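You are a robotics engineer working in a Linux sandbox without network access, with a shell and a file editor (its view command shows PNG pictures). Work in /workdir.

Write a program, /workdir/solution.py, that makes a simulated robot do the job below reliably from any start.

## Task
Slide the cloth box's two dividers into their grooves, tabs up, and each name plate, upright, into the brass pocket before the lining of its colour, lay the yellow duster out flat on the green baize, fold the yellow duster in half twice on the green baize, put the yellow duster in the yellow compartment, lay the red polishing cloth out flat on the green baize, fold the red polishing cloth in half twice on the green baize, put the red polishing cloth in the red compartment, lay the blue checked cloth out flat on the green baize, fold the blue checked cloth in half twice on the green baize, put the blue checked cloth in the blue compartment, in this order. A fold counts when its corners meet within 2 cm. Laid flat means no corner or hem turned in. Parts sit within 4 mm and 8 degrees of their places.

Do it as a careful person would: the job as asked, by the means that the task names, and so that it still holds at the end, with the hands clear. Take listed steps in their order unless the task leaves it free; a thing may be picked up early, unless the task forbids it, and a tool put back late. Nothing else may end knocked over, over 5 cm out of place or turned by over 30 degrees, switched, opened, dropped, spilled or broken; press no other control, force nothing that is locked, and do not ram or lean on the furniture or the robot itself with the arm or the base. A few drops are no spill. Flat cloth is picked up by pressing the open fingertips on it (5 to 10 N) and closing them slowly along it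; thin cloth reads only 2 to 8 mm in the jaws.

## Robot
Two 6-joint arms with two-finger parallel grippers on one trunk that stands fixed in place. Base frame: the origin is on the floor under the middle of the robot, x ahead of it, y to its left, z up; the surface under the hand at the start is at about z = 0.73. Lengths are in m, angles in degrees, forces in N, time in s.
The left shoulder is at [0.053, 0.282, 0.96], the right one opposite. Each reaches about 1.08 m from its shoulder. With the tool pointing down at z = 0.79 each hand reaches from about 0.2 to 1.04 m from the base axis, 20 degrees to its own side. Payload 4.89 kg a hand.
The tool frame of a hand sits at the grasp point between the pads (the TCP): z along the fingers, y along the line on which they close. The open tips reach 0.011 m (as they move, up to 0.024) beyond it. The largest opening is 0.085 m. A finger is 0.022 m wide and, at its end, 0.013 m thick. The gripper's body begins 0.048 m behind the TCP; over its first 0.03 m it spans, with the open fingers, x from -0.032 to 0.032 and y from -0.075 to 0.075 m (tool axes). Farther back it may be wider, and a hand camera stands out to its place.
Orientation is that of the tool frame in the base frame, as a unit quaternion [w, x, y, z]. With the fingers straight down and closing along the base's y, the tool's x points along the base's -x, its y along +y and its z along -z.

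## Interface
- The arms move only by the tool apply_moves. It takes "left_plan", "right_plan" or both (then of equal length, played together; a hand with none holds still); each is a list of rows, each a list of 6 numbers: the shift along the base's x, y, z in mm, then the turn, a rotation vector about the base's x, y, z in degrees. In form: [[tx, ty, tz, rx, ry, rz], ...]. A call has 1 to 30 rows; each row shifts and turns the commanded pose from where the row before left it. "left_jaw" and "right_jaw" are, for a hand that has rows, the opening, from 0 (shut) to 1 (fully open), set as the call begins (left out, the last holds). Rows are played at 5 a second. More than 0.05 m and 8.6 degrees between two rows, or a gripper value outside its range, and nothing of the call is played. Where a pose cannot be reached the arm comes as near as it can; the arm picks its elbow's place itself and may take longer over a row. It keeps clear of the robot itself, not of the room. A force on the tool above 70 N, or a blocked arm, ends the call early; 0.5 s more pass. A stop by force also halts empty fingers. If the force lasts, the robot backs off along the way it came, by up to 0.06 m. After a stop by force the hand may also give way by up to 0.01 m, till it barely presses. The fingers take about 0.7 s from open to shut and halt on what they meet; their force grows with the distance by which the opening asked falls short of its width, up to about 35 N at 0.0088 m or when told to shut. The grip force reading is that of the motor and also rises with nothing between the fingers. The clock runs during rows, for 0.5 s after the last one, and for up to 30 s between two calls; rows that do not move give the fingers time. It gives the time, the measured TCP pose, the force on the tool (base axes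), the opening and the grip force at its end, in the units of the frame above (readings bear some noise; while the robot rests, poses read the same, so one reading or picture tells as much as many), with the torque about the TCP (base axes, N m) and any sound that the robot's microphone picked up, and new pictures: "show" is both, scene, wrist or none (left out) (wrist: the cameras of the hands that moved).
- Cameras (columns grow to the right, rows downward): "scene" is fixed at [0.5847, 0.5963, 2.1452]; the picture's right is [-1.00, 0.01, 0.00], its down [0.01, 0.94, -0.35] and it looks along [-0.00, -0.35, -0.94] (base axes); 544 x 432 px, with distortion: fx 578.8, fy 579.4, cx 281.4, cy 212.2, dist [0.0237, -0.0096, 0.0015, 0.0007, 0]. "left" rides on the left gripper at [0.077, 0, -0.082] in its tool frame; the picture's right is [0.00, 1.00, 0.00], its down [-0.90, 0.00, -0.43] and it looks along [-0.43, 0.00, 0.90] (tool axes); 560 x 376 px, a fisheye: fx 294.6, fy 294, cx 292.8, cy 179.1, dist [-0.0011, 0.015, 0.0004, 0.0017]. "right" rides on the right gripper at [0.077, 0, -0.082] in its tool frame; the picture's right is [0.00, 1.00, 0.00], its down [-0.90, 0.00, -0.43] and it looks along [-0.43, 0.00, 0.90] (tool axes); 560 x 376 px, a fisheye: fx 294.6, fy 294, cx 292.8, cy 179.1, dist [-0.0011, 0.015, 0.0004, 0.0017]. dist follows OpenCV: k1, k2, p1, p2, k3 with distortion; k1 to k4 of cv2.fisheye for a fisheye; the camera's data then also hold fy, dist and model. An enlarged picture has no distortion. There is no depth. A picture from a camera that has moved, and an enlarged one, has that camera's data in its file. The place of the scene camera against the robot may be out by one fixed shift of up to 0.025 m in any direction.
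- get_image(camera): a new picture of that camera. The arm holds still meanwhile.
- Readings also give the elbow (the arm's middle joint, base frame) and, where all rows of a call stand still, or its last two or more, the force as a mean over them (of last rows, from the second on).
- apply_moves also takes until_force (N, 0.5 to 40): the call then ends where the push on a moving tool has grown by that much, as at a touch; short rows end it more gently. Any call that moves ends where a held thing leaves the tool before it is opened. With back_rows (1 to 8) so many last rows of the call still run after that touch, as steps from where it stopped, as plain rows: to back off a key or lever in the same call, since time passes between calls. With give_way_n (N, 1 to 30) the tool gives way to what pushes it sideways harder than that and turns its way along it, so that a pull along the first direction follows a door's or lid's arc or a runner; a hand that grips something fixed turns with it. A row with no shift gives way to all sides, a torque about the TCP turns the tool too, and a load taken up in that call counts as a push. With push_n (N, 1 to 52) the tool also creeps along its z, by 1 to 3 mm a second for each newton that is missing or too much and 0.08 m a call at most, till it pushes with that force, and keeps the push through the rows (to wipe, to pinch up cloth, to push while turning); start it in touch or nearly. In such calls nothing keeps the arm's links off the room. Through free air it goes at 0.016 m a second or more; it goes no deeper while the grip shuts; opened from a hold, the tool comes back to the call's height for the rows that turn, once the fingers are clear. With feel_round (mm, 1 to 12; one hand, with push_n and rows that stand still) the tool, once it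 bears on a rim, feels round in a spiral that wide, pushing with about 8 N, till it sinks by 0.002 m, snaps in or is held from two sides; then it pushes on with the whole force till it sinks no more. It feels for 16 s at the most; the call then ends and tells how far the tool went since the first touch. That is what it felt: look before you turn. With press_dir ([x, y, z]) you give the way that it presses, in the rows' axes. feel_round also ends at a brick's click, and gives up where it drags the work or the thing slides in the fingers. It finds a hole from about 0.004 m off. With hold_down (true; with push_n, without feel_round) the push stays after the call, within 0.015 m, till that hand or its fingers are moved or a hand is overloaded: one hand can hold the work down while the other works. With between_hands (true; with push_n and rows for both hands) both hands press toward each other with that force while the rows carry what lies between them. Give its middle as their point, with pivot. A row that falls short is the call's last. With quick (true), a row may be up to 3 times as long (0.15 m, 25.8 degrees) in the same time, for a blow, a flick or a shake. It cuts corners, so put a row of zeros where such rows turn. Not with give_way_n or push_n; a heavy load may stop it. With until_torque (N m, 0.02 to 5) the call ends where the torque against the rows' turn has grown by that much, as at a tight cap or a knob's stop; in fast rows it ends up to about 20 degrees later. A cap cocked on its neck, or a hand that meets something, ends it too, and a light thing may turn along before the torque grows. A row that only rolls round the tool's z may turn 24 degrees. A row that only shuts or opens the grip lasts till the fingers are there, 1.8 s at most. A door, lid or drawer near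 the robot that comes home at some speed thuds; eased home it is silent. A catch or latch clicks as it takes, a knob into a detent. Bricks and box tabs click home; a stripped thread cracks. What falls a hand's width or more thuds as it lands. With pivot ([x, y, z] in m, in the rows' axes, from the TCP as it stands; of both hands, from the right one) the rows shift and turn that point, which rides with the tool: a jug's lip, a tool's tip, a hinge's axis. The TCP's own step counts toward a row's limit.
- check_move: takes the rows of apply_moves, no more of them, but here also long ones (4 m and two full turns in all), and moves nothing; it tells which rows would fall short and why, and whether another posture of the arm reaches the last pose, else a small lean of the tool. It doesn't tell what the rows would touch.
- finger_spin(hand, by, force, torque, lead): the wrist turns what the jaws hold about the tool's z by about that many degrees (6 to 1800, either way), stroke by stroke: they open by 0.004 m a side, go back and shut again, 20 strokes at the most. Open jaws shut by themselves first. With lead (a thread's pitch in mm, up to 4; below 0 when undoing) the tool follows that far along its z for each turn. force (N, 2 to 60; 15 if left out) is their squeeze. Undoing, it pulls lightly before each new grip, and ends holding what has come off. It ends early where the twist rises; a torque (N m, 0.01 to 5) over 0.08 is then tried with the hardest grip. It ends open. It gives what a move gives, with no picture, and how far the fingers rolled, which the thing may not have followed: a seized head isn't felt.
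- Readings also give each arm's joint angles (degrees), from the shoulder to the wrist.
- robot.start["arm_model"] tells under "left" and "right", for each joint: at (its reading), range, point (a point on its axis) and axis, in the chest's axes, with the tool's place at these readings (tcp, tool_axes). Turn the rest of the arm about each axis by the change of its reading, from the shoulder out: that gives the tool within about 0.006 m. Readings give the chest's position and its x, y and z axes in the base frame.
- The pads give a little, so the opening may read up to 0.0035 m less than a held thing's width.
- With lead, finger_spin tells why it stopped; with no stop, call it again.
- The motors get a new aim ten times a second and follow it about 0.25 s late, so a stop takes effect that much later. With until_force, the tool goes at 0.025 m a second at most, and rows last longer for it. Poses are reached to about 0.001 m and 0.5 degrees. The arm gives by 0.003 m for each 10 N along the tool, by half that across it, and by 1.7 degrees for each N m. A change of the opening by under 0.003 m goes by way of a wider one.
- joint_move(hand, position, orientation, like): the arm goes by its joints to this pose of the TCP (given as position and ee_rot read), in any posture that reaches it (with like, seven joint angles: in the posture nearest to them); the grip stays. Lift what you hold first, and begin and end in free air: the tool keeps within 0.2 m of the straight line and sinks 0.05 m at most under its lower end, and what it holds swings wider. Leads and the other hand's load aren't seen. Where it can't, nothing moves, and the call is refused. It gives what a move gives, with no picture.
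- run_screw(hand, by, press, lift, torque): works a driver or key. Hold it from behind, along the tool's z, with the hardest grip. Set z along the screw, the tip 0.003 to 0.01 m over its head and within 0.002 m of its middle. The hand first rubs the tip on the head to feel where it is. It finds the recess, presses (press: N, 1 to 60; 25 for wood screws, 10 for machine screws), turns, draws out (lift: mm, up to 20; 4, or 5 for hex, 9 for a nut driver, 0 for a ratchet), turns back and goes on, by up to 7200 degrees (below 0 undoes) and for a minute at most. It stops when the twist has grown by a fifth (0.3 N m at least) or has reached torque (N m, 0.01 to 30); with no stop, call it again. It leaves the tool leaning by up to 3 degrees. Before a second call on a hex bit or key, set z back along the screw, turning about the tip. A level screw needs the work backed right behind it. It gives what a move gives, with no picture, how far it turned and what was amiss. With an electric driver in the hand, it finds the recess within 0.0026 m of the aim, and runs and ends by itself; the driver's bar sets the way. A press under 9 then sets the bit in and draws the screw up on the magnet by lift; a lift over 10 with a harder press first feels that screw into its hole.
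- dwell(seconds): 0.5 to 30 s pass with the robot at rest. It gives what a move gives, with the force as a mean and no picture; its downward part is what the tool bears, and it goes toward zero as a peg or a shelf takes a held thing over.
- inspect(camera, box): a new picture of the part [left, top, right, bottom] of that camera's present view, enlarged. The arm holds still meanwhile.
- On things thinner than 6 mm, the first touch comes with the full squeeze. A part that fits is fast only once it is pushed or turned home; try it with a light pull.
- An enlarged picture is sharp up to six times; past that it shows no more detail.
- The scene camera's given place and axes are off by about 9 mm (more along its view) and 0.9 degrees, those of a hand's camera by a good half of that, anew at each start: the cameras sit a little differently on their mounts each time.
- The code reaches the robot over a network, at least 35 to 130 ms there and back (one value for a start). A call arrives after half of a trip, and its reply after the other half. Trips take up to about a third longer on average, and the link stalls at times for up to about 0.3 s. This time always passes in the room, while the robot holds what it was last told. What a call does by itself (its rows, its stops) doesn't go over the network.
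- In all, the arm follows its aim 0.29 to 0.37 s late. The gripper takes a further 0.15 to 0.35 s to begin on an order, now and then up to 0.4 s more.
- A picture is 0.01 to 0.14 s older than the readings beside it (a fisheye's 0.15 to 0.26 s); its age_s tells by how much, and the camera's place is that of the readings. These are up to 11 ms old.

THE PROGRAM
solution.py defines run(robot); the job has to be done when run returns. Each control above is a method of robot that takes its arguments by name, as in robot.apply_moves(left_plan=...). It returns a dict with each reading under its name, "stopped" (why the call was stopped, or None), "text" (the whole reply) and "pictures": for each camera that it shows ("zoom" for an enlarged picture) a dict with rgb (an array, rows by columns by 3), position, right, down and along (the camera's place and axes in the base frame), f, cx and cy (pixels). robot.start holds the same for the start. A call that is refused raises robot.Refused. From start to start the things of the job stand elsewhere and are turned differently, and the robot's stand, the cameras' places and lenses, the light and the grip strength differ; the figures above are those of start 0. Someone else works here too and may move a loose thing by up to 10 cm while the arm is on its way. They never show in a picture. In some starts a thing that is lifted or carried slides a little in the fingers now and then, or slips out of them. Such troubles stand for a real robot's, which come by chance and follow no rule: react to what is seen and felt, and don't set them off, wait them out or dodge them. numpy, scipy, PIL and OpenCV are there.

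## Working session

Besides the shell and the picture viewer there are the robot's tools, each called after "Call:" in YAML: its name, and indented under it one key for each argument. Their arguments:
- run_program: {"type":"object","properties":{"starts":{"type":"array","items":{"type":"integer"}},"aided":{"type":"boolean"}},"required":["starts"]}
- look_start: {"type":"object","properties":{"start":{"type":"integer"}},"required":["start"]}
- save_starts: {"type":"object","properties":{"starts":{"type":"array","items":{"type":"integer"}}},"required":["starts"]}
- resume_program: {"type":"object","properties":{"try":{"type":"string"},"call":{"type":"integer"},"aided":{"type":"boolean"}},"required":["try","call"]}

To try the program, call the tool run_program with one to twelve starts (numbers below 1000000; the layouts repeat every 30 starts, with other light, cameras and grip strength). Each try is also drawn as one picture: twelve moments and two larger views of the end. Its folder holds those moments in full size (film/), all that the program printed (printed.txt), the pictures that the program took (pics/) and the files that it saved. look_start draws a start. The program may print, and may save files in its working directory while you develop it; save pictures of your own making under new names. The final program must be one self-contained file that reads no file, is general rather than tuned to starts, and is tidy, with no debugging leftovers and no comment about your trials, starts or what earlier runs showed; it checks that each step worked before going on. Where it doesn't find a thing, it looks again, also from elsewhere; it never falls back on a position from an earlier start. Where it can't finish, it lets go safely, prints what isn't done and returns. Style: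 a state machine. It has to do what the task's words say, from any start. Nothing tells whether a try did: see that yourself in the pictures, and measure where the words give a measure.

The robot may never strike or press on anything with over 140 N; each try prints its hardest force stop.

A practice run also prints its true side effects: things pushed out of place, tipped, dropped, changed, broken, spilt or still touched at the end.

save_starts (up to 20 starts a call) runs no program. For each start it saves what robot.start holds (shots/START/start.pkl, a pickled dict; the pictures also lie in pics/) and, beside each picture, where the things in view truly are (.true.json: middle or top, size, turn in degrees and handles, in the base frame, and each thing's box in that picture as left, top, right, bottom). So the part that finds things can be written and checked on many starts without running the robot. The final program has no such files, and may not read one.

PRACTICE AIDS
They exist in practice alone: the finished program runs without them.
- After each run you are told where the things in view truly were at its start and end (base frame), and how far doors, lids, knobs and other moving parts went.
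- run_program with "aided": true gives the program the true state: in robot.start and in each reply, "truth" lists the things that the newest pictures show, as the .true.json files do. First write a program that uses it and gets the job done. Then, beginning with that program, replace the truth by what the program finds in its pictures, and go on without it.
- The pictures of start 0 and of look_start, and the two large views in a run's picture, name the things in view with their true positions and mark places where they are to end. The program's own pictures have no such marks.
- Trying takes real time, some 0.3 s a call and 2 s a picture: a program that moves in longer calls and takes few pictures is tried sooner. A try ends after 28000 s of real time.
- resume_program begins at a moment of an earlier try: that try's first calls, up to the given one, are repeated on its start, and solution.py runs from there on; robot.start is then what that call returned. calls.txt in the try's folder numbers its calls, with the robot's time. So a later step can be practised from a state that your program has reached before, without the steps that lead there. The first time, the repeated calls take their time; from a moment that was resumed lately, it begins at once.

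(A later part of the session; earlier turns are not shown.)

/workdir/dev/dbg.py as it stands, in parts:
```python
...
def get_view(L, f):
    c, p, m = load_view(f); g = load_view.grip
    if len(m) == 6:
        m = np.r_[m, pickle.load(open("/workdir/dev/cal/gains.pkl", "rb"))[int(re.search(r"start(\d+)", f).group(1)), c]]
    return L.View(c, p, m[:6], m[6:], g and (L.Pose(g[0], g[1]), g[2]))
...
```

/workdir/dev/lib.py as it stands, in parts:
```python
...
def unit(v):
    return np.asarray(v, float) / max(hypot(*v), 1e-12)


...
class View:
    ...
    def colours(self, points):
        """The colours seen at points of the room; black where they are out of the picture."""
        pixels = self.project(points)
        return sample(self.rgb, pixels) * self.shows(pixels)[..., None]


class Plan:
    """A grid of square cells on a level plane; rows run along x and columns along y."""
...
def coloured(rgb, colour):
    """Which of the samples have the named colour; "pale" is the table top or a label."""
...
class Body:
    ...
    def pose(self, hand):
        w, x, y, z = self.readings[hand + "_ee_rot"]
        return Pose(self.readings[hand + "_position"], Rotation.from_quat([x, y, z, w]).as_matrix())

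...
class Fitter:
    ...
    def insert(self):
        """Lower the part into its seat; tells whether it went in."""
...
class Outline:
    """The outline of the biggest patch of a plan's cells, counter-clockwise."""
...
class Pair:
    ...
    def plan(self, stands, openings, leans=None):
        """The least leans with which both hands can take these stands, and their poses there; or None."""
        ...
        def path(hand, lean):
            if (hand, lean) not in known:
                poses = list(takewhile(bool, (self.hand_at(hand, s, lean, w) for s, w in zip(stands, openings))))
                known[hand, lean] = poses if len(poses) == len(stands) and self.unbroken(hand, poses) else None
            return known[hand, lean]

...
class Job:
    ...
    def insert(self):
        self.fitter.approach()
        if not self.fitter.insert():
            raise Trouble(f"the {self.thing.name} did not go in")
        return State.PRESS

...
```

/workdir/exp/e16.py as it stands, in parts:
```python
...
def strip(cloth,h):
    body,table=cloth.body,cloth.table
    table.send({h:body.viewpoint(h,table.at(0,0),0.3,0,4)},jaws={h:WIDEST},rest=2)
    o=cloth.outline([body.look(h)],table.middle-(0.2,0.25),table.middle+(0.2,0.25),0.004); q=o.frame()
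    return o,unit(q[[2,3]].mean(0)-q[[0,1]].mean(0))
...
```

Call:
run_program:
  starts: [24,12,0,2,21,27,61,66,73,78,80,82]
  aided: true

```text
start 24: the program ran to its end; ended at 973 s after 645 calls; force stops 0; side effects: none; picture: runs/037_start24/film.png
truly, at the start (base frame, m): cloth box middle [0.833, -0.1, 0.755], turned -90.0 degrees; divider middle [0.755, -0.412, 0.768], turned -92.0 degrees; divider middle [0.753, -0.456, 0.768], turned -92.0 degrees; red name plate middle [0.529, -0.405, 0.766], turned -75.0 degrees; yellow name plate middle [0.576, -0.393, 0.766], turned -75.0 degrees; blue name plate middle [0.483, -0.418, 0.766], turned -75.0 degrees; yellow duster middle [0.528, 0.33, 0.747]; green baize top [0.568, -0.01, 0.73], turned -90.0 degrees; yellow compartment top [0.84, -0.1, 0.736], turned -90.0 degrees; red polishing cloth middle [0.822, 0.321, 0.746]; red compartment top [0.84, 0.076, 0.736], turned -90.0 degrees; blue checked cloth middle [0.578, -0.28, 0.747]; blue compartment top [0.84, -0.276, 0.736], turned -90.0 degrees; plate block middle [0.529, -0.405, 0.74], turned -75.0 degrees
truly, at the end (base frame, m): cloth box middle [0.848, -0.101, 0.755], turned -90.0 degrees; divider middle [0.755, -0.412, 0.768], turned -92.0 degrees; divider middle [0.753, -0.456, 0.768], turned -92.0 degrees; red name plate middle [0.752, 0.074, 0.769], turned -90.0 degrees; yellow name plate middle [0.753, -0.101, 0.769], turned -90.0 degrees; blue name plate middle [0.752, -0.277, 0.769], turned -90.0 degrees; yellow duster middle [0.851, -0.093, 0.744]; green baize top [0.568, -0.01, 0.73], turned -90.0 degrees; yellow compartment top [0.854, -0.101, 0.736], turned -90.0 degrees; red polishing cloth middle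 [0.86, 0.068, 0.744]; red compartment top [0.854, 0.075, 0.736], turned -90.0 degrees; blue checked cloth middle [0.854, -0.274, 0.743]; blue compartment top [0.854, -0.277, 0.736], turned -90.0 degrees; plate block middle [0.529, -0.405, 0.74], turned -75.0 degrees; slotted block middle [0.754, -0.434, 0.74], turned -92.0 degrees
truly, parts that move: door lever turns from 0 (shut) to 40 (open) degrees: -0 at the start, -0 to -0 on the way, -0 at the end

start 12: the program ran to its end; ended at 908 s after 670 calls; force stops 0; side effects: none; picture: runs/037_start12/film.png
truly, at the start (base frame, m): cloth box middle [0.775, -0.135, 0.755], turned -91.0 degrees; divider middle [0.733, -0.467, 0.768], turned -100.0 degrees; divider middle [0.725, -0.511, 0.768], turned -100.0 degrees; red name plate middle [0.494, -0.454, 0.766], turned -122.0 degrees; yellow name plate middle [0.534, -0.479, 0.766], turned -122.0 degrees; blue name plate middle [0.453, -0.428, 0.766], turned -122.0 degrees; yellow duster middle [0.494, 0.265, 0.745]; green baize top [0.518, -0.06, 0.73], turned -90.0 degrees; yellow compartment top [0.782, -0.135, 0.736], turned -91.0 degrees; red polishing cloth middle [0.787, 0.284, 0.745]; red compartment top [0.785, 0.041, 0.736], turned -91.0 degrees; blue checked cloth middle [0.522, -0.349, 0.745]; blue compartment top [0.778, -0.311, 0.736], turned -91.0 degrees; plate block middle [0.494, -0.454, 0.74], turned -122.0 degrees; slotted block middle [0.729, -0.489, 0.74], turned -100.0 degrees
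truly, at the end (base frame, m): cloth box middle [0.79, -0.135, 0.755], turned -91.0 degrees; divider middle [0.733, -0.467, 0.768], turned -100.0 degrees; divider middle [0.725, -0.511, 0.768], turned -100.0 degrees; red name plate middle [0.699, 0.042, 0.769], turned -91.0 degrees; yellow name plate middle [0.694, -0.133, 0.769], turned -91.0 degrees; blue name plate middle [0.69, -0.309, 0.769], turned -91.0 degrees; yellow duster middle [0.471, -0.033, 0.734]; green baize top [0.518, -0.06, 0.73], turned -90.0 degrees; yellow compartment top [0.796, -0.135, 0.736], turned -91.0 degrees; red polishing cloth middle [0.787, 0.284, 0.745]; red compartment top [0.8, 0.041, 0.736], turned -91.0 degrees; blue checked cloth middle [0.79, -0.312, 0.741]; blue compartment top [0.793, -0.311, 0.736], turned -91.0 degrees; plate block middle [0.494, -0.454, 0.74], turned -122.0 degrees; slotted block middle [0.729, -0.489, 0.74], turned -100.0 degrees
INSERT: the right hand did not get where it was sent
FETCH: the heap was not caught

start 0: the program ran to its end; ended at 921 s after 627 calls; force stops 0; side effects: none; picture: runs/037_start0/film.png
truly, at the start (base frame, m): cloth box middle [0.885, -0.061, 0.755], turned -91.0 degrees; divider middle [0.816, -0.378, 0.768], turned -88.0 degrees; divider middle [0.818, -0.422, 0.768], turned -88.0 degrees; red name plate middle [0.58, -0.386, 0.766], turned -109.0 degrees; yellow name plate middle [0.625, -0.402, 0.766], turned -109.0 degrees; blue name plate middle [0.535, -0.37, 0.766], turned -109.0 degrees; yellow duster middle [0.57, 0.346, 0.747]; green baize top [0.618, 0.04, 0.73], turned -90.0 degrees; yellow compartment top [0.892, -0.061, 0.736], turned -91.0 degrees; red polishing cloth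 middle [0.835, 0.399, 0.746]; red compartment top [0.897, 0.115, 0.736], turned -91.0 degrees; blue checked cloth middle [0.592, -0.246, 0.744]; blue compartment top [0.888, -0.237, 0.736], turned -91.0 degrees; plate block middle [0.58, -0.386, 0.74], turned -109.0 degrees; slotted block middle [0.817, -0.4, 0.74], turned -88.0 degrees
truly, at the end (base frame, m): cloth box middle [0.886, -0.061, 0.755], turned -91.0 degrees; divider middle [0.816, -0.378, 0.768], turned -88.0 degrees; divider middle [0.818, -0.422, 0.768], turned -88.0 degrees; red name plate middle [0.58, -0.386, 0.766], turned -109.0 degrees; yellow name plate middle [0.625, -0.402, 0.766], turned -109.0 degrees; blue name plate middle [0.535, -0.37, 0.766], turned -109.0 degrees; yellow duster middle [0.887, -0.058, 0.743]; green baize top [0.618, 0.04, 0.73], turned -90.0 degrees; yellow compartment top [0.893, -0.061, 0.736], turned -91.0 degrees; red polishing cloth middle [0.59, 0.337, 0.735]; red compartment top [0.897, 0.115, 0.736], turned -91.0 degrees; blue checked cloth middle [0.592, -0.246, 0.744]; blue compartment top [0.888, -0.237, 0.736], turned -91.0 degrees; plate block middle [0.58, -0.386, 0.74], turned -109.0 degrees; slotted block middle [0.817, -0.4, 0.74], turned -88.0 degrees
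truly, parts that move: door lever turns from 0 (shut) to 40 (open) degrees: -0 at the start, -0 to -0 on the way, -0 at the end

start 2: the program ran to its end; ended at 904 s after 634 calls; force stops 0; side effects: none; picture: runs/037_start2/film.png
truly, at the start (base frame, m): cloth box middle [0.83, -0.139, 0.755], turned -88.0 degrees; divider middle [0.765, -0.483, 0.768], turned -87.0 degrees; divider middle [0.767, -0.527, 0.768], turned -87.0 degrees; red name plate middle [0.522, -0.473, 0.766], turned -104.0 degrees; yellow name plate middle [0.568, -0.485, 0.766], turned -104.0 degrees; blue name plate middle [0.475, -0.462, 0.766], turned -104.0 degrees; yellow duster middle [0.49, 0.344, 0.746]; green baize top [0.568, -0.06, 0.73], turned -90.0 degrees; yellow compartment top [0.837, -0.139, 0.736], turned -88.0 degrees; red polishing cloth middle [0.8, 0.322, 0.746]; red compartment top [0.83, 0.037, 0.736], turned -88.0 degrees; blue checked cloth middle [0.563, -0.331, 0.746]; blue compartment top [0.845, -0.315, 0.736], turned -88.0 degrees; plate block middle [0.522, -0.473, 0.74], turned -104.0 degrees; slotted block middle [0.766, -0.505, 0.74], turned -87.0 degrees
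truly, at the end (base frame, m): cloth box middle [0.83, -0.139, 0.755], turned -88.0 degrees; divider middle [0.765, -0.483, 0.768], turned -87.0 degrees; divider middle [0.767, -0.527, 0.768], turned -87.0 degrees; red name plate middle [0.522, -0.473, 0.766], turned -104.0 degrees; yellow name plate middle [0.568, -0.485, 0.766], turned -104.0 degrees; blue name plate middle [0.475, -0.462, 0.766], turned -104.0 degrees; yellow duster middle [0.843, -0.131, 0.742]; green baize top [0.568, -0.06, 0.73], turned -90.0 degrees; yellow compartment top [0.837, -0.139, 0.736], turned -88.0 degrees; red polishing cloth middle [0.597, -0.093, 0.733]; red compartment top [0.83, 0.037, 0.736], turned -88.0 degrees; blue checked cloth middle [0.563, -0.331, 0.746]; blue compartment top [0.845, -0.315, 0.736], turned -88.0 degrees; slotted block middle [0.766, -0.505, 0.74], turned -87.0 degrees; plate block middle [0.522, -0.473, 0.74], turned -104.0 degrees
truly, parts that move: door lever turns from 0 (shut) to 40 (open) degrees: -0 at the start, -0 to -0 on the way, -0 at the end

start 21: the program ran to its end; ended at 924 s after 676 calls; force stops 1, the hardest at 70 N; side effects: none; picture: runs/037_start21/film.png
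truly, at the start (base frame, m): cloth box middle [0.882, -0.029, 0.755], turned -92.0 degrees; divider middle [0.812, -0.336, 0.768], turned -91.0 degrees; divider middle [0.812, -0.38, 0.768], turned -91.0 degrees; red name plate middle [0.567, -0.383, 0.766], turned -63.0 degrees; yellow name plate middle [0.609, -0.361, 0.766], turned -63.0 degrees; blue name plate middle [0.524, -0.405, 0.766], turned -63.0 degrees; yellow duster middle [0.589, 0.404, 0.744]; green baize top [0.618, 0.04, 0.73], turned -90.0 degrees; yellow compartment top [0.888, -0.029, 0.736], turned -92.0 degrees; red polishing cloth middle [0.862, 0.422, 0.745]; red compartment top [0.893, 0.147, 0.736], turned -92.0 degrees; blue checked cloth middle [0.59, -0.245, 0.749]; blue compartment top [0.884, -0.205, 0.736], turned -92.0 degrees; plate block middle [0.567, -0.383, 0.74], turned -63.0 degrees
truly, at the end (base frame, m): cloth box middle [0.89, -0.031, 0.755], turned -90.0 degrees; divider middle [0.812, -0.336, 0.768], turned -91.0 degrees; divider middle [0.812, -0.38, 0.768], turned -91.0 degrees; red name plate middle [0.567, -0.383, 0.766], turned -63.0 degrees; yellow name plate middle [0.609, -0.361, 0.766], turned -63.0 degrees; blue name plate middle [0.524, -0.405, 0.766], turned -63.0 degrees; yellow duster middle [0.597, 0.038, 0.746]; green baize top [0.618, 0.04, 0.73], turned -90.0 degrees; yellow compartment top [0.897, -0.031, 0.736], turned -90.0 degrees; red polishing cloth middle [0.862, 0.422, 0.745]; red compartment top [0.897, 0.145, 0.736], turned -90.0 degrees; blue checked cloth middle [0.59, -0.245, 0.749]; blue compartment top [0.897, -0.207, 0.736], turned -90.0 degrees; plate block middle [0.567, -0.383, 0.74], turned -63.0 degrees; slotted block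 middle [0.812, -0.358, 0.74], turned -91.0 degrees
FETCH: the heap was not caught

start 27: the program ran to its end; ended at 911 s after 613 calls; force stops 0; side effects: none; picture: runs/037_start27/film.png
truly, at the start (base frame, m): cloth box middle [0.883, -0.072, 0.755], turned -88.0 degrees; divider middle [0.838, -0.425, 0.768], turned -83.0 degrees; divider middle [0.843, -0.469, 0.768], turned -83.0 degrees; red name plate middle [0.636, -0.42, 0.766], turned -55.0 degrees; yellow name plate middle [0.675, -0.393, 0.766], turned -55.0 degrees; blue name plate middle [0.597, -0.448, 0.766], turned -55.0 degrees; yellow duster middle [0.552, 0.397, 0.745]; green baize top [0.618, -0.01, 0.73], turned -90.0 degrees; yellow compartment top [0.89, -0.072, 0.736], turned -88.0 degrees; red polishing cloth middle [0.836, 0.317, 0.747]; red compartment top [0.882, 0.104, 0.736], turned -88.0 degrees; blue checked cloth middle [0.634, -0.297, 0.748]; blue compartment top [0.897, -0.248, 0.736], turned -88.0 degrees; plate block middle [0.636, -0.42, 0.74], turned -55.0 degrees; slotted block middle [0.84, -0.447, 0.74], turned -83.0 degrees
truly, at the end (base frame, m): cloth box middle [0.883, -0.072, 0.755], turned -88.0 degrees; divider middle [0.838, -0.425, 0.768], turned -83.0 degrees; divider middle [0.843, -0.469, 0.768], turned -83.0 degrees; red name plate middle [0.636, -0.42, 0.766], turned -55.0 degrees; yellow name plate middle [0.675, -0.393, 0.766], turned -55.0 degrees; blue name plate middle [0.597, -0.448, 0.766], turned -55.0 degrees; yellow duster middle [0.616, -0.015, 0.733]; green baize top [0.618, -0.01, 0.73], turned -90.0 degrees; yellow compartment top [0.89, -0.072, 0.736], turned -88.0 degrees; red polishing cloth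 middle [0.836, 0.317, 0.747]; red compartment top [0.882, 0.104, 0.736], turned -88.0 degrees; blue checked cloth middle [0.634, -0.297, 0.748]; blue compartment top [0.897, -0.248, 0.736], turned -88.0 degrees; plate block middle [0.636, -0.42, 0.74], turned -55.0 degrees; slotted block middle [0.84, -0.447, 0.74], turned -83.0 degrees
FETCH: the heap was not caught

start 61: the program ran to its end; ended at 926 s after 670 calls; force stops 0; side effects: none; picture: runs/037_start61/film.png
truly, at the start (base frame, m): cloth box middle [0.886, -0.194, 0.755], turned -89.0 degrees; divider middle [0.829, -0.519, 0.768], turned -82.0 degrees; divider middle [0.836, -0.562, 0.768], turned -82.0 degrees; red name plate middle [0.58, -0.53, 0.766], turned -99.0 degrees; yellow name plate middle [0.628, -0.538, 0.766], turned -99.0 degrees; blue name plate middle [0.533, -0.523, 0.766], turned -99.0 degrees; yellow duster middle [0.6, 0.272, 0.746]; green baize top [0.618, -0.11, 0.73], turned -90.0 degrees; yellow compartment top [0.893, -0.193, 0.736], turned -89.0 degrees; red polishing cloth middle [0.848, 0.239, 0.747]; red compartment top [0.89, -0.017, 0.736], turned -89.0 degrees; blue checked cloth middle [0.639, -0.41, 0.754]; blue compartment top [0.896, -0.369, 0.736], turned -89.0 degrees; plate block middle [0.58, -0.53, 0.74], turned -99.0 degrees; slotted block middle [0.832, -0.541, 0.74], turned -82.0 degrees
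truly, at the end (base frame, m): cloth box middle [0.886, -0.194, 0.755], turned -89.0 degrees; divider middle [0.829, -0.519, 0.768], turned -82.0 degrees; divider middle [0.836, -0.562, 0.768], turned -82.0 degrees; red name plate middle [0.58, -0.53, 0.766], turned -99.0 degrees; yellow name plate middle [0.628, -0.538, 0.766], turned -99.0 degrees; blue name plate middle [0.533, -0.523, 0.766], turned -99.0 degrees; yellow duster middle [0.693, -0.185, 0.737]; green baize top [0.618, -0.11, 0.73], turned -90.0 degrees; yellow compartment top [0.893, -0.193, 0.736], turned -89.0 degrees; red polishing cloth middle [0.848, 0.239, 0.747]; red compartment top [0.89, -0.017, 0.736], turned -89.0 degrees; blue checked cloth middle [0.639, -0.41, 0.754]; blue compartment top [0.896, -0.369, 0.736], turned -89.0 degrees; plate block middle [0.58, -0.53, 0.74], turned -99.0 degrees; slotted block middle [0.832, -0.541, 0.74], turned -82.0 degrees

start 66: the program ran to its end; ended at 934 s after 678 calls; force stops 0; side effects: none; picture: runs/037_start66/film.png
truly, at the start (base frame, m): cloth box middle [0.785, -0.163, 0.755], turned -91.0 degrees; divider middle [0.698, -0.486, 0.768], turned -84.0 degrees; divider middle [0.703, -0.529, 0.768], turned -84.0 degrees; red name plate middle [0.508, -0.443, 0.766], turned -92.0 degrees; yellow name plate middle [0.556, -0.445, 0.766], turned -92.0 degrees; blue name plate middle [0.462, -0.441, 0.766], turned -92.0 degrees; yellow duster middle [0.527, 0.243, 0.747]; green baize top [0.518, -0.06, 0.73], turned -90.0 degrees; yellow compartment top [0.792, -0.163, 0.736], turned -91.0 degrees; red polishing cloth middle [0.765, 0.269, 0.747]; red compartment top [0.794, 0.013, 0.736], turned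 -91.0 degrees; blue checked cloth middle [0.52, -0.345, 0.753]; blue compartment top [0.791, -0.339, 0.736], turned -91.0 degrees; slotted block middle [0.7, -0.507, 0.74], turned -84.0 degrees; plate block middle [0.508, -0.443, 0.74], turned -92.0 degrees
truly, at the end (base frame, m): cloth box middle [0.785, -0.163, 0.755], turned -91.0 degrees; red name plate middle [0.508, -0.443, 0.766], turned -92.0 degrees; yellow name plate middle [0.556, -0.445, 0.766], turned -92.0 degrees; blue name plate middle [0.462, -0.441, 0.766], turned -92.0 degrees; yellow duster middle [0.801, -0.156, 0.744]; green baize top [0.518, -0.06, 0.73], turned -90.0 degrees; yellow compartment top [0.792, -0.163, 0.736], turned -91.0 degrees; red polishing cloth middle [0.765, 0.269, 0.747]; red compartment top [0.794, 0.013, 0.736], turned -91.0 degrees; blue checked cloth middle [0.52, -0.345, 0.753]; blue compartment top [0.791, -0.339, 0.736], turned -91.0 degrees; slotted block middle [0.7, -0.507, 0.74], turned -84.0 degrees; plate block middle [0.508, -0.443, 0.74], turned -92.0 degrees
SPREAD: the left hand did not get where it was sent

start 73: the program ran to its end; ended at 912 s after 631 calls; force stops 0; side effects: none; picture: runs/037_start73/film.png
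truly, at the start (base frame, m): cloth box middle [0.881, -0.099, 0.755], turned -89.0 degrees; divider middle [0.835, -0.447, 0.768], turned -91.0 degrees; divider middle [0.834, -0.491, 0.768], turned -91.0 degrees; red name plate middle [0.599, -0.395, 0.766], turned -104.0 degrees; yellow name plate middle [0.646, -0.406, 0.766], turned -104.0 degrees; blue name plate middle [0.553, -0.384, 0.766], turned -104.0 degrees; yellow duster middle [0.574, 0.331, 0.747]; green baize top [0.618, -0.01, 0.73], turned -90.0 degrees; yellow compartment top [0.888, -0.098, 0.736], turned -89.0 degrees; red polishing cloth middle [0.835, 0.371, 0.745]; red compartment top [0.883, 0.078, 0.736], turned -89.0 degrees; blue checked cloth middle [0.641, -0.282, 0.746]; blue compartment top [0.892, -0.274, 0.736], turned -89.0 degrees; plate block middle [0.599, -0.395, 0.74], turned -104.0 degrees; slotted block middle [0.834, -0.469, 0.74], turned -91.0 degrees
truly, at the end (base frame, m): cloth box middle [0.881, -0.099, 0.755], turned -89.0 degrees; divider middle [0.835, -0.447, 0.768], turned -91.0 degrees; divider middle [0.834, -0.491, 0.768], turned -91.0 degrees; red name plate middle [0.599, -0.395, 0.766], turned -104.0 degrees; yellow name plate middle [0.646, -0.406, 0.766], turned -104.0 degrees; blue name plate middle [0.553, -0.384, 0.766], turned -104.0 degrees; yellow duster middle [0.625, -0.014, 0.733]; green baize top [0.618, -0.01, 0.73], turned -90.0 degrees; yellow compartment top [0.888, -0.098, 0.736], turned -89.0 degrees; red polishing cloth middle [0.835, 0.371, 0.745]; red compartment top [0.883, 0.078, 0.736], turned -89.0 degrees; blue checked cloth middle [0.641, -0.282, 0.746]; blue compartment top [0.892, -0.274, 0.736], turned -89.0 degrees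; plate block middle [0.599, -0.395, 0.74], turned -104.0 degrees; slotted block middle [0.834, -0.469, 0.74], turned -91.0 degrees

start 78: the program ran to its end; ended at 905 s after 623 calls; force stops 0; side effects: none; picture: runs/037_start78/film.png
truly, at the start (base frame, m): cloth box middle [0.886, -0.092, 0.755], turned -91.0 degrees; divider middle [0.796, -0.434, 0.768], turned -82.0 degrees; divider middle [0.802, -0.477, 0.768], turned -82.0 degrees; red name plate middle [0.582, -0.428, 0.766], turned -78.0 degrees; yellow name plate middle [0.629, -0.418, 0.766], turned -78.0 degrees; blue name plate middle [0.535, -0.438, 0.766], turned -78.0 degrees; yellow duster middle [0.599, 0.364, 0.745]; green baize top [0.617, -0.01, 0.73], turned -90.0 degrees; yellow compartment top [0.892, -0.092, 0.736], turned -91.0 degrees; red polishing cloth middle [0.838, 0.369, 0.746]; red compartment top [0.896, 0.084, 0.736], turned -91.0 degrees; blue checked cloth middle [0.65, -0.326, 0.745]; blue compartment top [0.889, -0.268, 0.736], turned -91.0 degrees; plate block middle [0.582, -0.428, 0.74], turned -78.0 degrees; slotted block middle [0.799, -0.456, 0.74], turned -82.0 degrees
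truly, at the end (base frame, m): cloth box middle [0.886, -0.092, 0.755], turned -91.0 degrees; divider middle [0.796, -0.434, 0.768], turned -82.0 degrees; divider middle [0.802, -0.477, 0.768], turned -82.0 degrees; red name plate middle [0.582, -0.428, 0.766], turned -78.0 degrees; yellow name plate middle [0.629, -0.418, 0.766], turned -78.0 degrees; blue name plate middle [0.535, -0.438, 0.766], turned -78.0 degrees; yellow duster middle [0.893, -0.1, 0.743]; green baize top [0.617, -0.01, 0.73], turned -90.0 degrees; yellow compartment top [0.892, -0.092, 0.736], turned -91.0 degrees; red polishing cloth middle [0.697, -0.011, 0.734]; red compartment top [0.896, 0.084, 0.736], turned -91.0 degrees; blue checked cloth middle [0.65, -0.326, 0.745]; blue compartment top [0.889, -0.268, 0.736], turned -91.0 degrees; plate block middle [0.582, -0.428, 0.74], turned -78.0 degrees
truly, parts that move: door lever turns from 0 (shut) to 40 (open) degrees: -0 at the start, -0 to -0 on the way, -0 at the end
SPREAD: the cloth was not caught by both hands

start 80: the program ran to its end; ended at 927 s after 637 calls; force stops 0; side effects: none; picture: runs/037_start80/film.png
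truly, at the start (base frame, m): cloth box middle [0.884, -0.1, 0.755], turned -92.0 degrees; divider middle [0.802, -0.428, 0.768], turned -92.0 degrees; divider middle [0.801, -0.472, 0.768], turned -92.0 degrees; red name plate middle [0.601, -0.444, 0.766], turned -94.0 degrees; yellow name plate middle [0.649, -0.447, 0.766], turned -94.0 degrees; blue name plate middle [0.554, -0.441, 0.766], turned -94.0 degrees; yellow duster middle [0.556, 0.335, 0.745]; green baize top [0.618, -0.01, 0.73], turned -90.0 degrees; yellow compartment top [0.891, -0.1, 0.736], turned -92.0 degrees; red polishing cloth middle [0.863, 0.335, 0.749]; red compartment top [0.895, 0.076, 0.736], turned -92.0 degrees; blue checked cloth middle [0.616, -0.322, 0.747]; blue compartment top [0.886, -0.276, 0.736], turned -92.0 degrees; plate block middle [0.601, -0.444, 0.74], turned -94.0 degrees; slotted block middle [0.802, -0.45, 0.74], turned -92.0 degrees
truly, at the end (base frame, m): cloth box middle [0.884, -0.1, 0.755], turned -92.0 degrees; divider middle [0.802, -0.428, 0.768], turned -92.0 degrees; divider middle [0.801, -0.472, 0.768], turned -92.0 degrees; red name plate middle [0.601, -0.444, 0.766], turned -94.0 degrees; yellow name plate middle [0.649, -0.447, 0.766], turned -94.0 degrees; blue name plate middle [0.554, -0.441, 0.766], turned -94.0 degrees; yellow duster middle [0.672, -0.095, 0.736]; green baize top [0.618, -0.01, 0.73], turned -90.0 degrees; yellow compartment top [0.891, -0.1, 0.736], turned -92.0 degrees; red polishing cloth middle [0.863, 0.335, 0.749]; red compartment top [0.895, 0.076, 0.736], turned -92.0 degrees; blue checked cloth middle [0.616, -0.322, 0.747]; blue compartment top [0.886, -0.276, 0.736], turned -92.0 degrees; plate block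 middle [0.601, -0.444, 0.74], turned -94.0 degrees; slotted block middle [0.802, -0.45, 0.74], turned -92.0 degrees

start 82: the program ran to its end; ended at 902 s after 639 calls; force stops 0; side effects: none; picture: runs/037_start82/film.png
truly, at the start (base frame, m): cloth box middle [0.782, -0.131, 0.755], turned -92.0 degrees; divider middle [0.663, -0.459, 0.768], turned -93.0 degrees; divider middle [0.661, -0.503, 0.768], turned -93.0 degrees; red name plate middle [0.454, -0.485, 0.766], turned -75.0 degrees; yellow name plate middle [0.5, -0.472, 0.766], turned -75.0 degrees; blue name plate middle [0.407, -0.497, 0.766], turned -75.0 degrees; yellow duster middle [0.504, 0.33, 0.743]; green baize top [0.518, -0.06, 0.73], turned -90.0 degrees; yellow compartment top [0.788, -0.131, 0.736], turned -92.0 degrees; red polishing cloth middle [0.753, 0.325, 0.746]; red compartment top [0.796, 0.045, 0.736], turned -92.0 degrees; blue checked cloth middle [0.496, -0.359, 0.744]; blue compartment top [0.781, -0.307, 0.736], turned -92.0 degrees; slotted block middle [0.662, -0.481, 0.74], turned -93.0 degrees; plate block middle [0.454, -0.485, 0.74], turned -75.0 degrees
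truly, at the end (base frame, m): cloth box middle [0.782, -0.131, 0.755], turned -92.0 degrees; divider middle [0.663, -0.459, 0.768], turned -93.0 degrees; divider middle [0.661, -0.503, 0.768], turned -93.0 degrees; red name plate middle [0.454, -0.485, 0.766], turned -75.0 degrees; yellow name plate middle [0.5, -0.472, 0.766], turned -75.0 degrees; blue name plate middle [0.407, -0.497, 0.766], turned -75.0 degrees; yellow duster middle [0.46, 0.281, 0.735]; green baize top [0.518, -0.06, 0.73], turned -90.0 degrees; yellow compartment top [0.789, -0.131, 0.736], turned -92.0 degrees; red polishing cloth middle [0.753, 0.325, 0.746]; red compartment top [0.796, 0.045, 0.736], turned -92.0 degrees; blue checked cloth middle [0.496, -0.359, 0.744]; blue compartment top [0.781, -0.307, 0.736], turned -92.0 degrees; plate block middle [0.454, -0.485, 0.74], turned -75.0 degrees
STOW: no hand Q
SPREAD: the cloth is not where it was looked for
```

```bash
cd /workdir; for d in runs/037_start*; do echo -n "${d##*start}: "; grep -h "CARRIED\|BOXED" $d/log.txt | awk '{if ($4=="CARRIED") printf "%s%s(%.1f)=%.0f ",$5,$6,$7*1000,($8=="inf"?999:$8*1000); else printf "BOX%s=%.0f ",$5,($6=="inf"?999:$6*1000)}'; echo; done; cat > dev/t_lay.py <<'E'
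import sys,glob,cv2,numpy as np,os
rows=[]; px=int(sys.argv[2]); n=2000//px
for k in sys.argv[3]:
    T=[]
    for f in sorted(glob.glob(f'/workdir/runs/{sys.argv[1]}_start*/dbg/lay_{k}_*')):
        im=cv2.resize(cv2.imread(f),(px,px),interpolation=cv2.INTER_CUBIC); b=os.path.basename(f)[4:-4].split('_')
        cv2.putText(im,f"{f.split('start')[1].split('/')[0]} {b[0]}{b[1]} c{b[2]} {b[3]} g{b[4]}",(2,12),0,0.45,(0,0,0),1); T.append(im)
    T+=[T[0]*0]*(-len(T)%n); rows+=[np.hstack(T[i:i+n]) for i in range(0,len(T),n)]
cv2.imwrite('/workdir/v/a.png',np.vstack(rows))
E
python3 dev/t_lay.py 037 250 STQ
```

```text
0: S1(6.4)=32 T1(6.7)=13 Q2(4.1)=19 BOXS=51 T1(7.7)=999 
12: BOXS=13 T1(6.5)=14 Q2(3.9)=29 
2: T1(7.8)=2 Q2(3.9)=18 BOXS=3 T1(7.3)=6 Q2(3.8)=999 
21: Q1(4.5)=37 
24: BOXS=4 T1(6.6)=2 Q2(4.2)=14 BOXS=29 T1(7.2)=6 
27: Q1(6.3)=25 
61: S1(8.3)=14 Q2(4.6)=22 T1(6.5)=33 
66: S1(7.9)=57 T1(8.3)=34 Q1(4.4)=12 
73: S1(4.2)=71 
78: S1(8.0)=33 T1(8.3)=13 Q2(4.3)=8 BOXS=84 
80: T1(7.8)=19 Q2(4.8)=21 
82: S1(7.5)=18 T2(7.2)=25 Q1(4.5)=22 
```

View /workdir/v/a.png

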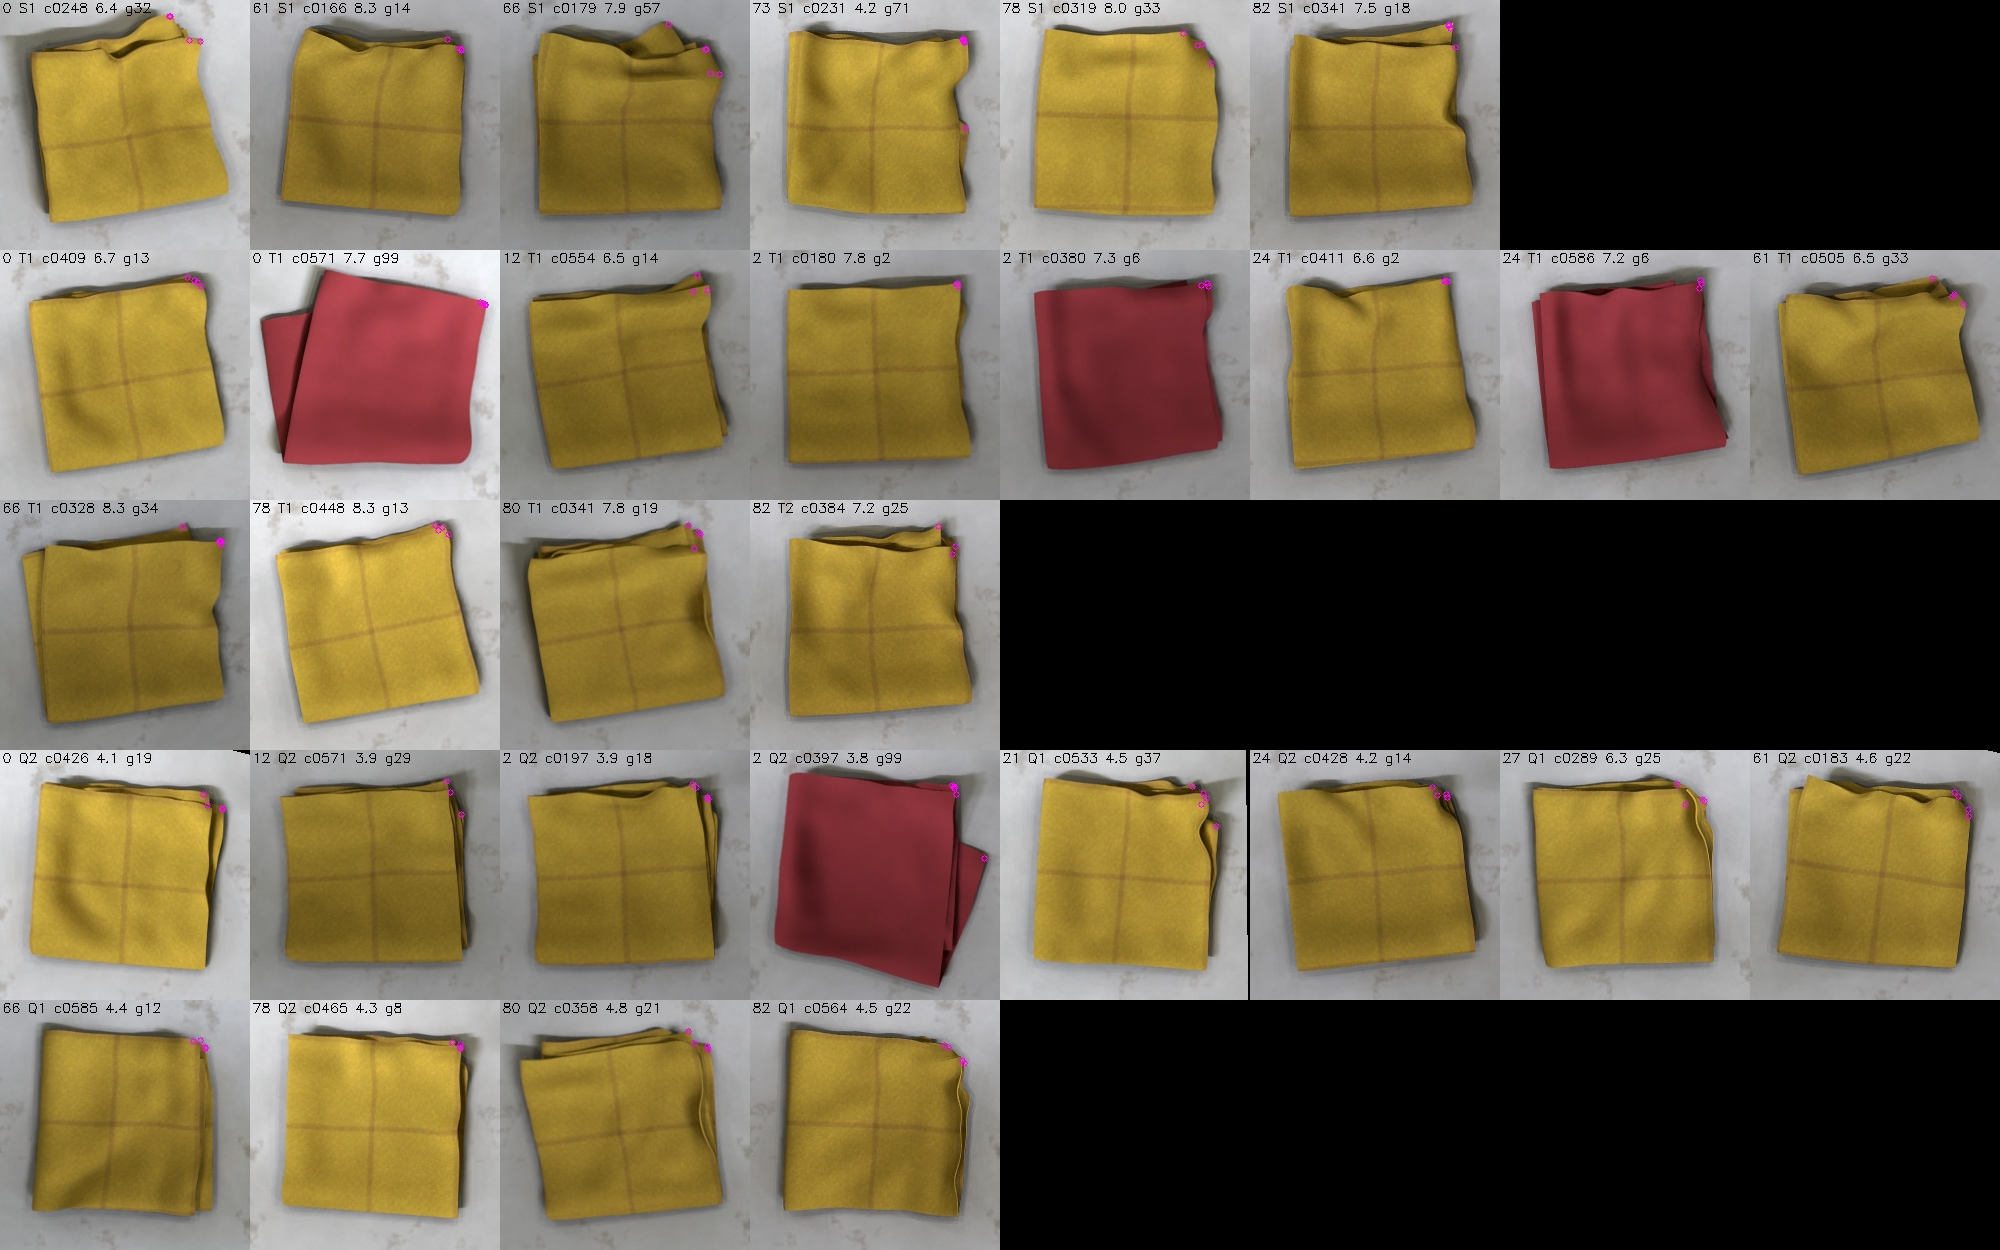

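```bash
cd /workdir; for d in runs/037_start*; do tail -1 $d/log.txt | cut -d']' -f1; done | tr '\n' ' '; cat > dev/t_lay2.py <<'E'
import sys,glob,cv2,numpy as np,os
sys.path.insert(0,'/workdir/dev'); import lib as L; from dbg import get_view
L._S['off']=True
T=[]; px=330
for k in sys.argv[2]:
    for f in sorted(glob.glob(f'/workdir/runs/{sys.argv[1]}_start*/dbg/lay_{k}_*')):
        b=os.path.basename(f)[4:-4].split('_'); d=f.split('/dbg')[0]; v=get_view(L,f'{d}/views/{b[2]}.pkl')
        line=[l for l in open(d+'/log.txt') if ' carry ' in l and int(l[2:].split()[0])<int(b[2])][-1]; oc=np.array(line.rsplit('[',1)[1].strip(']\n').split(),float)
        mid=(v.pose.p+v.pose.r[:,2]*(0.734-v.pose.p[2])/v.pose.r[2,2])[:2]; plan=L.Plan(mid-0.13,mid+0.13,0.734,0.001); c=v.colours(plan.points)
        o=L.Outline(L.coloured(c,'yellow')|L.coloured(c,'red'),plan) if not L._S.update(picture=c) else None
        tip=o.points[np.argmax(o.points@oc)]-0.018*L.unit(oc); plan=L.Plan(tip-0.04,tip+0.04,0.734,0.08/px); im=v.colours(plan.points)
        im=255*(im/np.percentile(im.max(-1),99)).clip(0,1)**0.7; im=np.uint8(im)[::-1,::-1,::-1][:px,:px]; im=np.ascontiguousarray(im if oc[1]<0 else im[:,::-1])
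        cv2.line(im,(5,px-8),(5+px//4,px-8),(255,0,0),2); cv2.putText(im,f"{d.split('start')[1]} {b[0]}{b[1]} {b[3]} g{b[4]}",(2,14),0,0.5,(0,0,0),1); T.append(im)
T+=[T[0]*0]*(-len(T)%6); cv2.imwrite('/workdir/v/a.png',np.vstack([np.hstack(T[i:i+6]) for i in range(0,len(T),6)]))
E
python3 dev/t_lay2.py 037 QT
```

```text
[c571 t921 r3210 [c616 t908 r2924 [c577 t904 r3137 [c606 t924 r3142 [c603 t973 r3235 [c552 t911 r3004 [c609 t926 r3232 [c616 t934 r3396 [c561 t912 r3329 [c568 t904 r3118 [c575 t927 r3233 [c584 t902 r3119 
```

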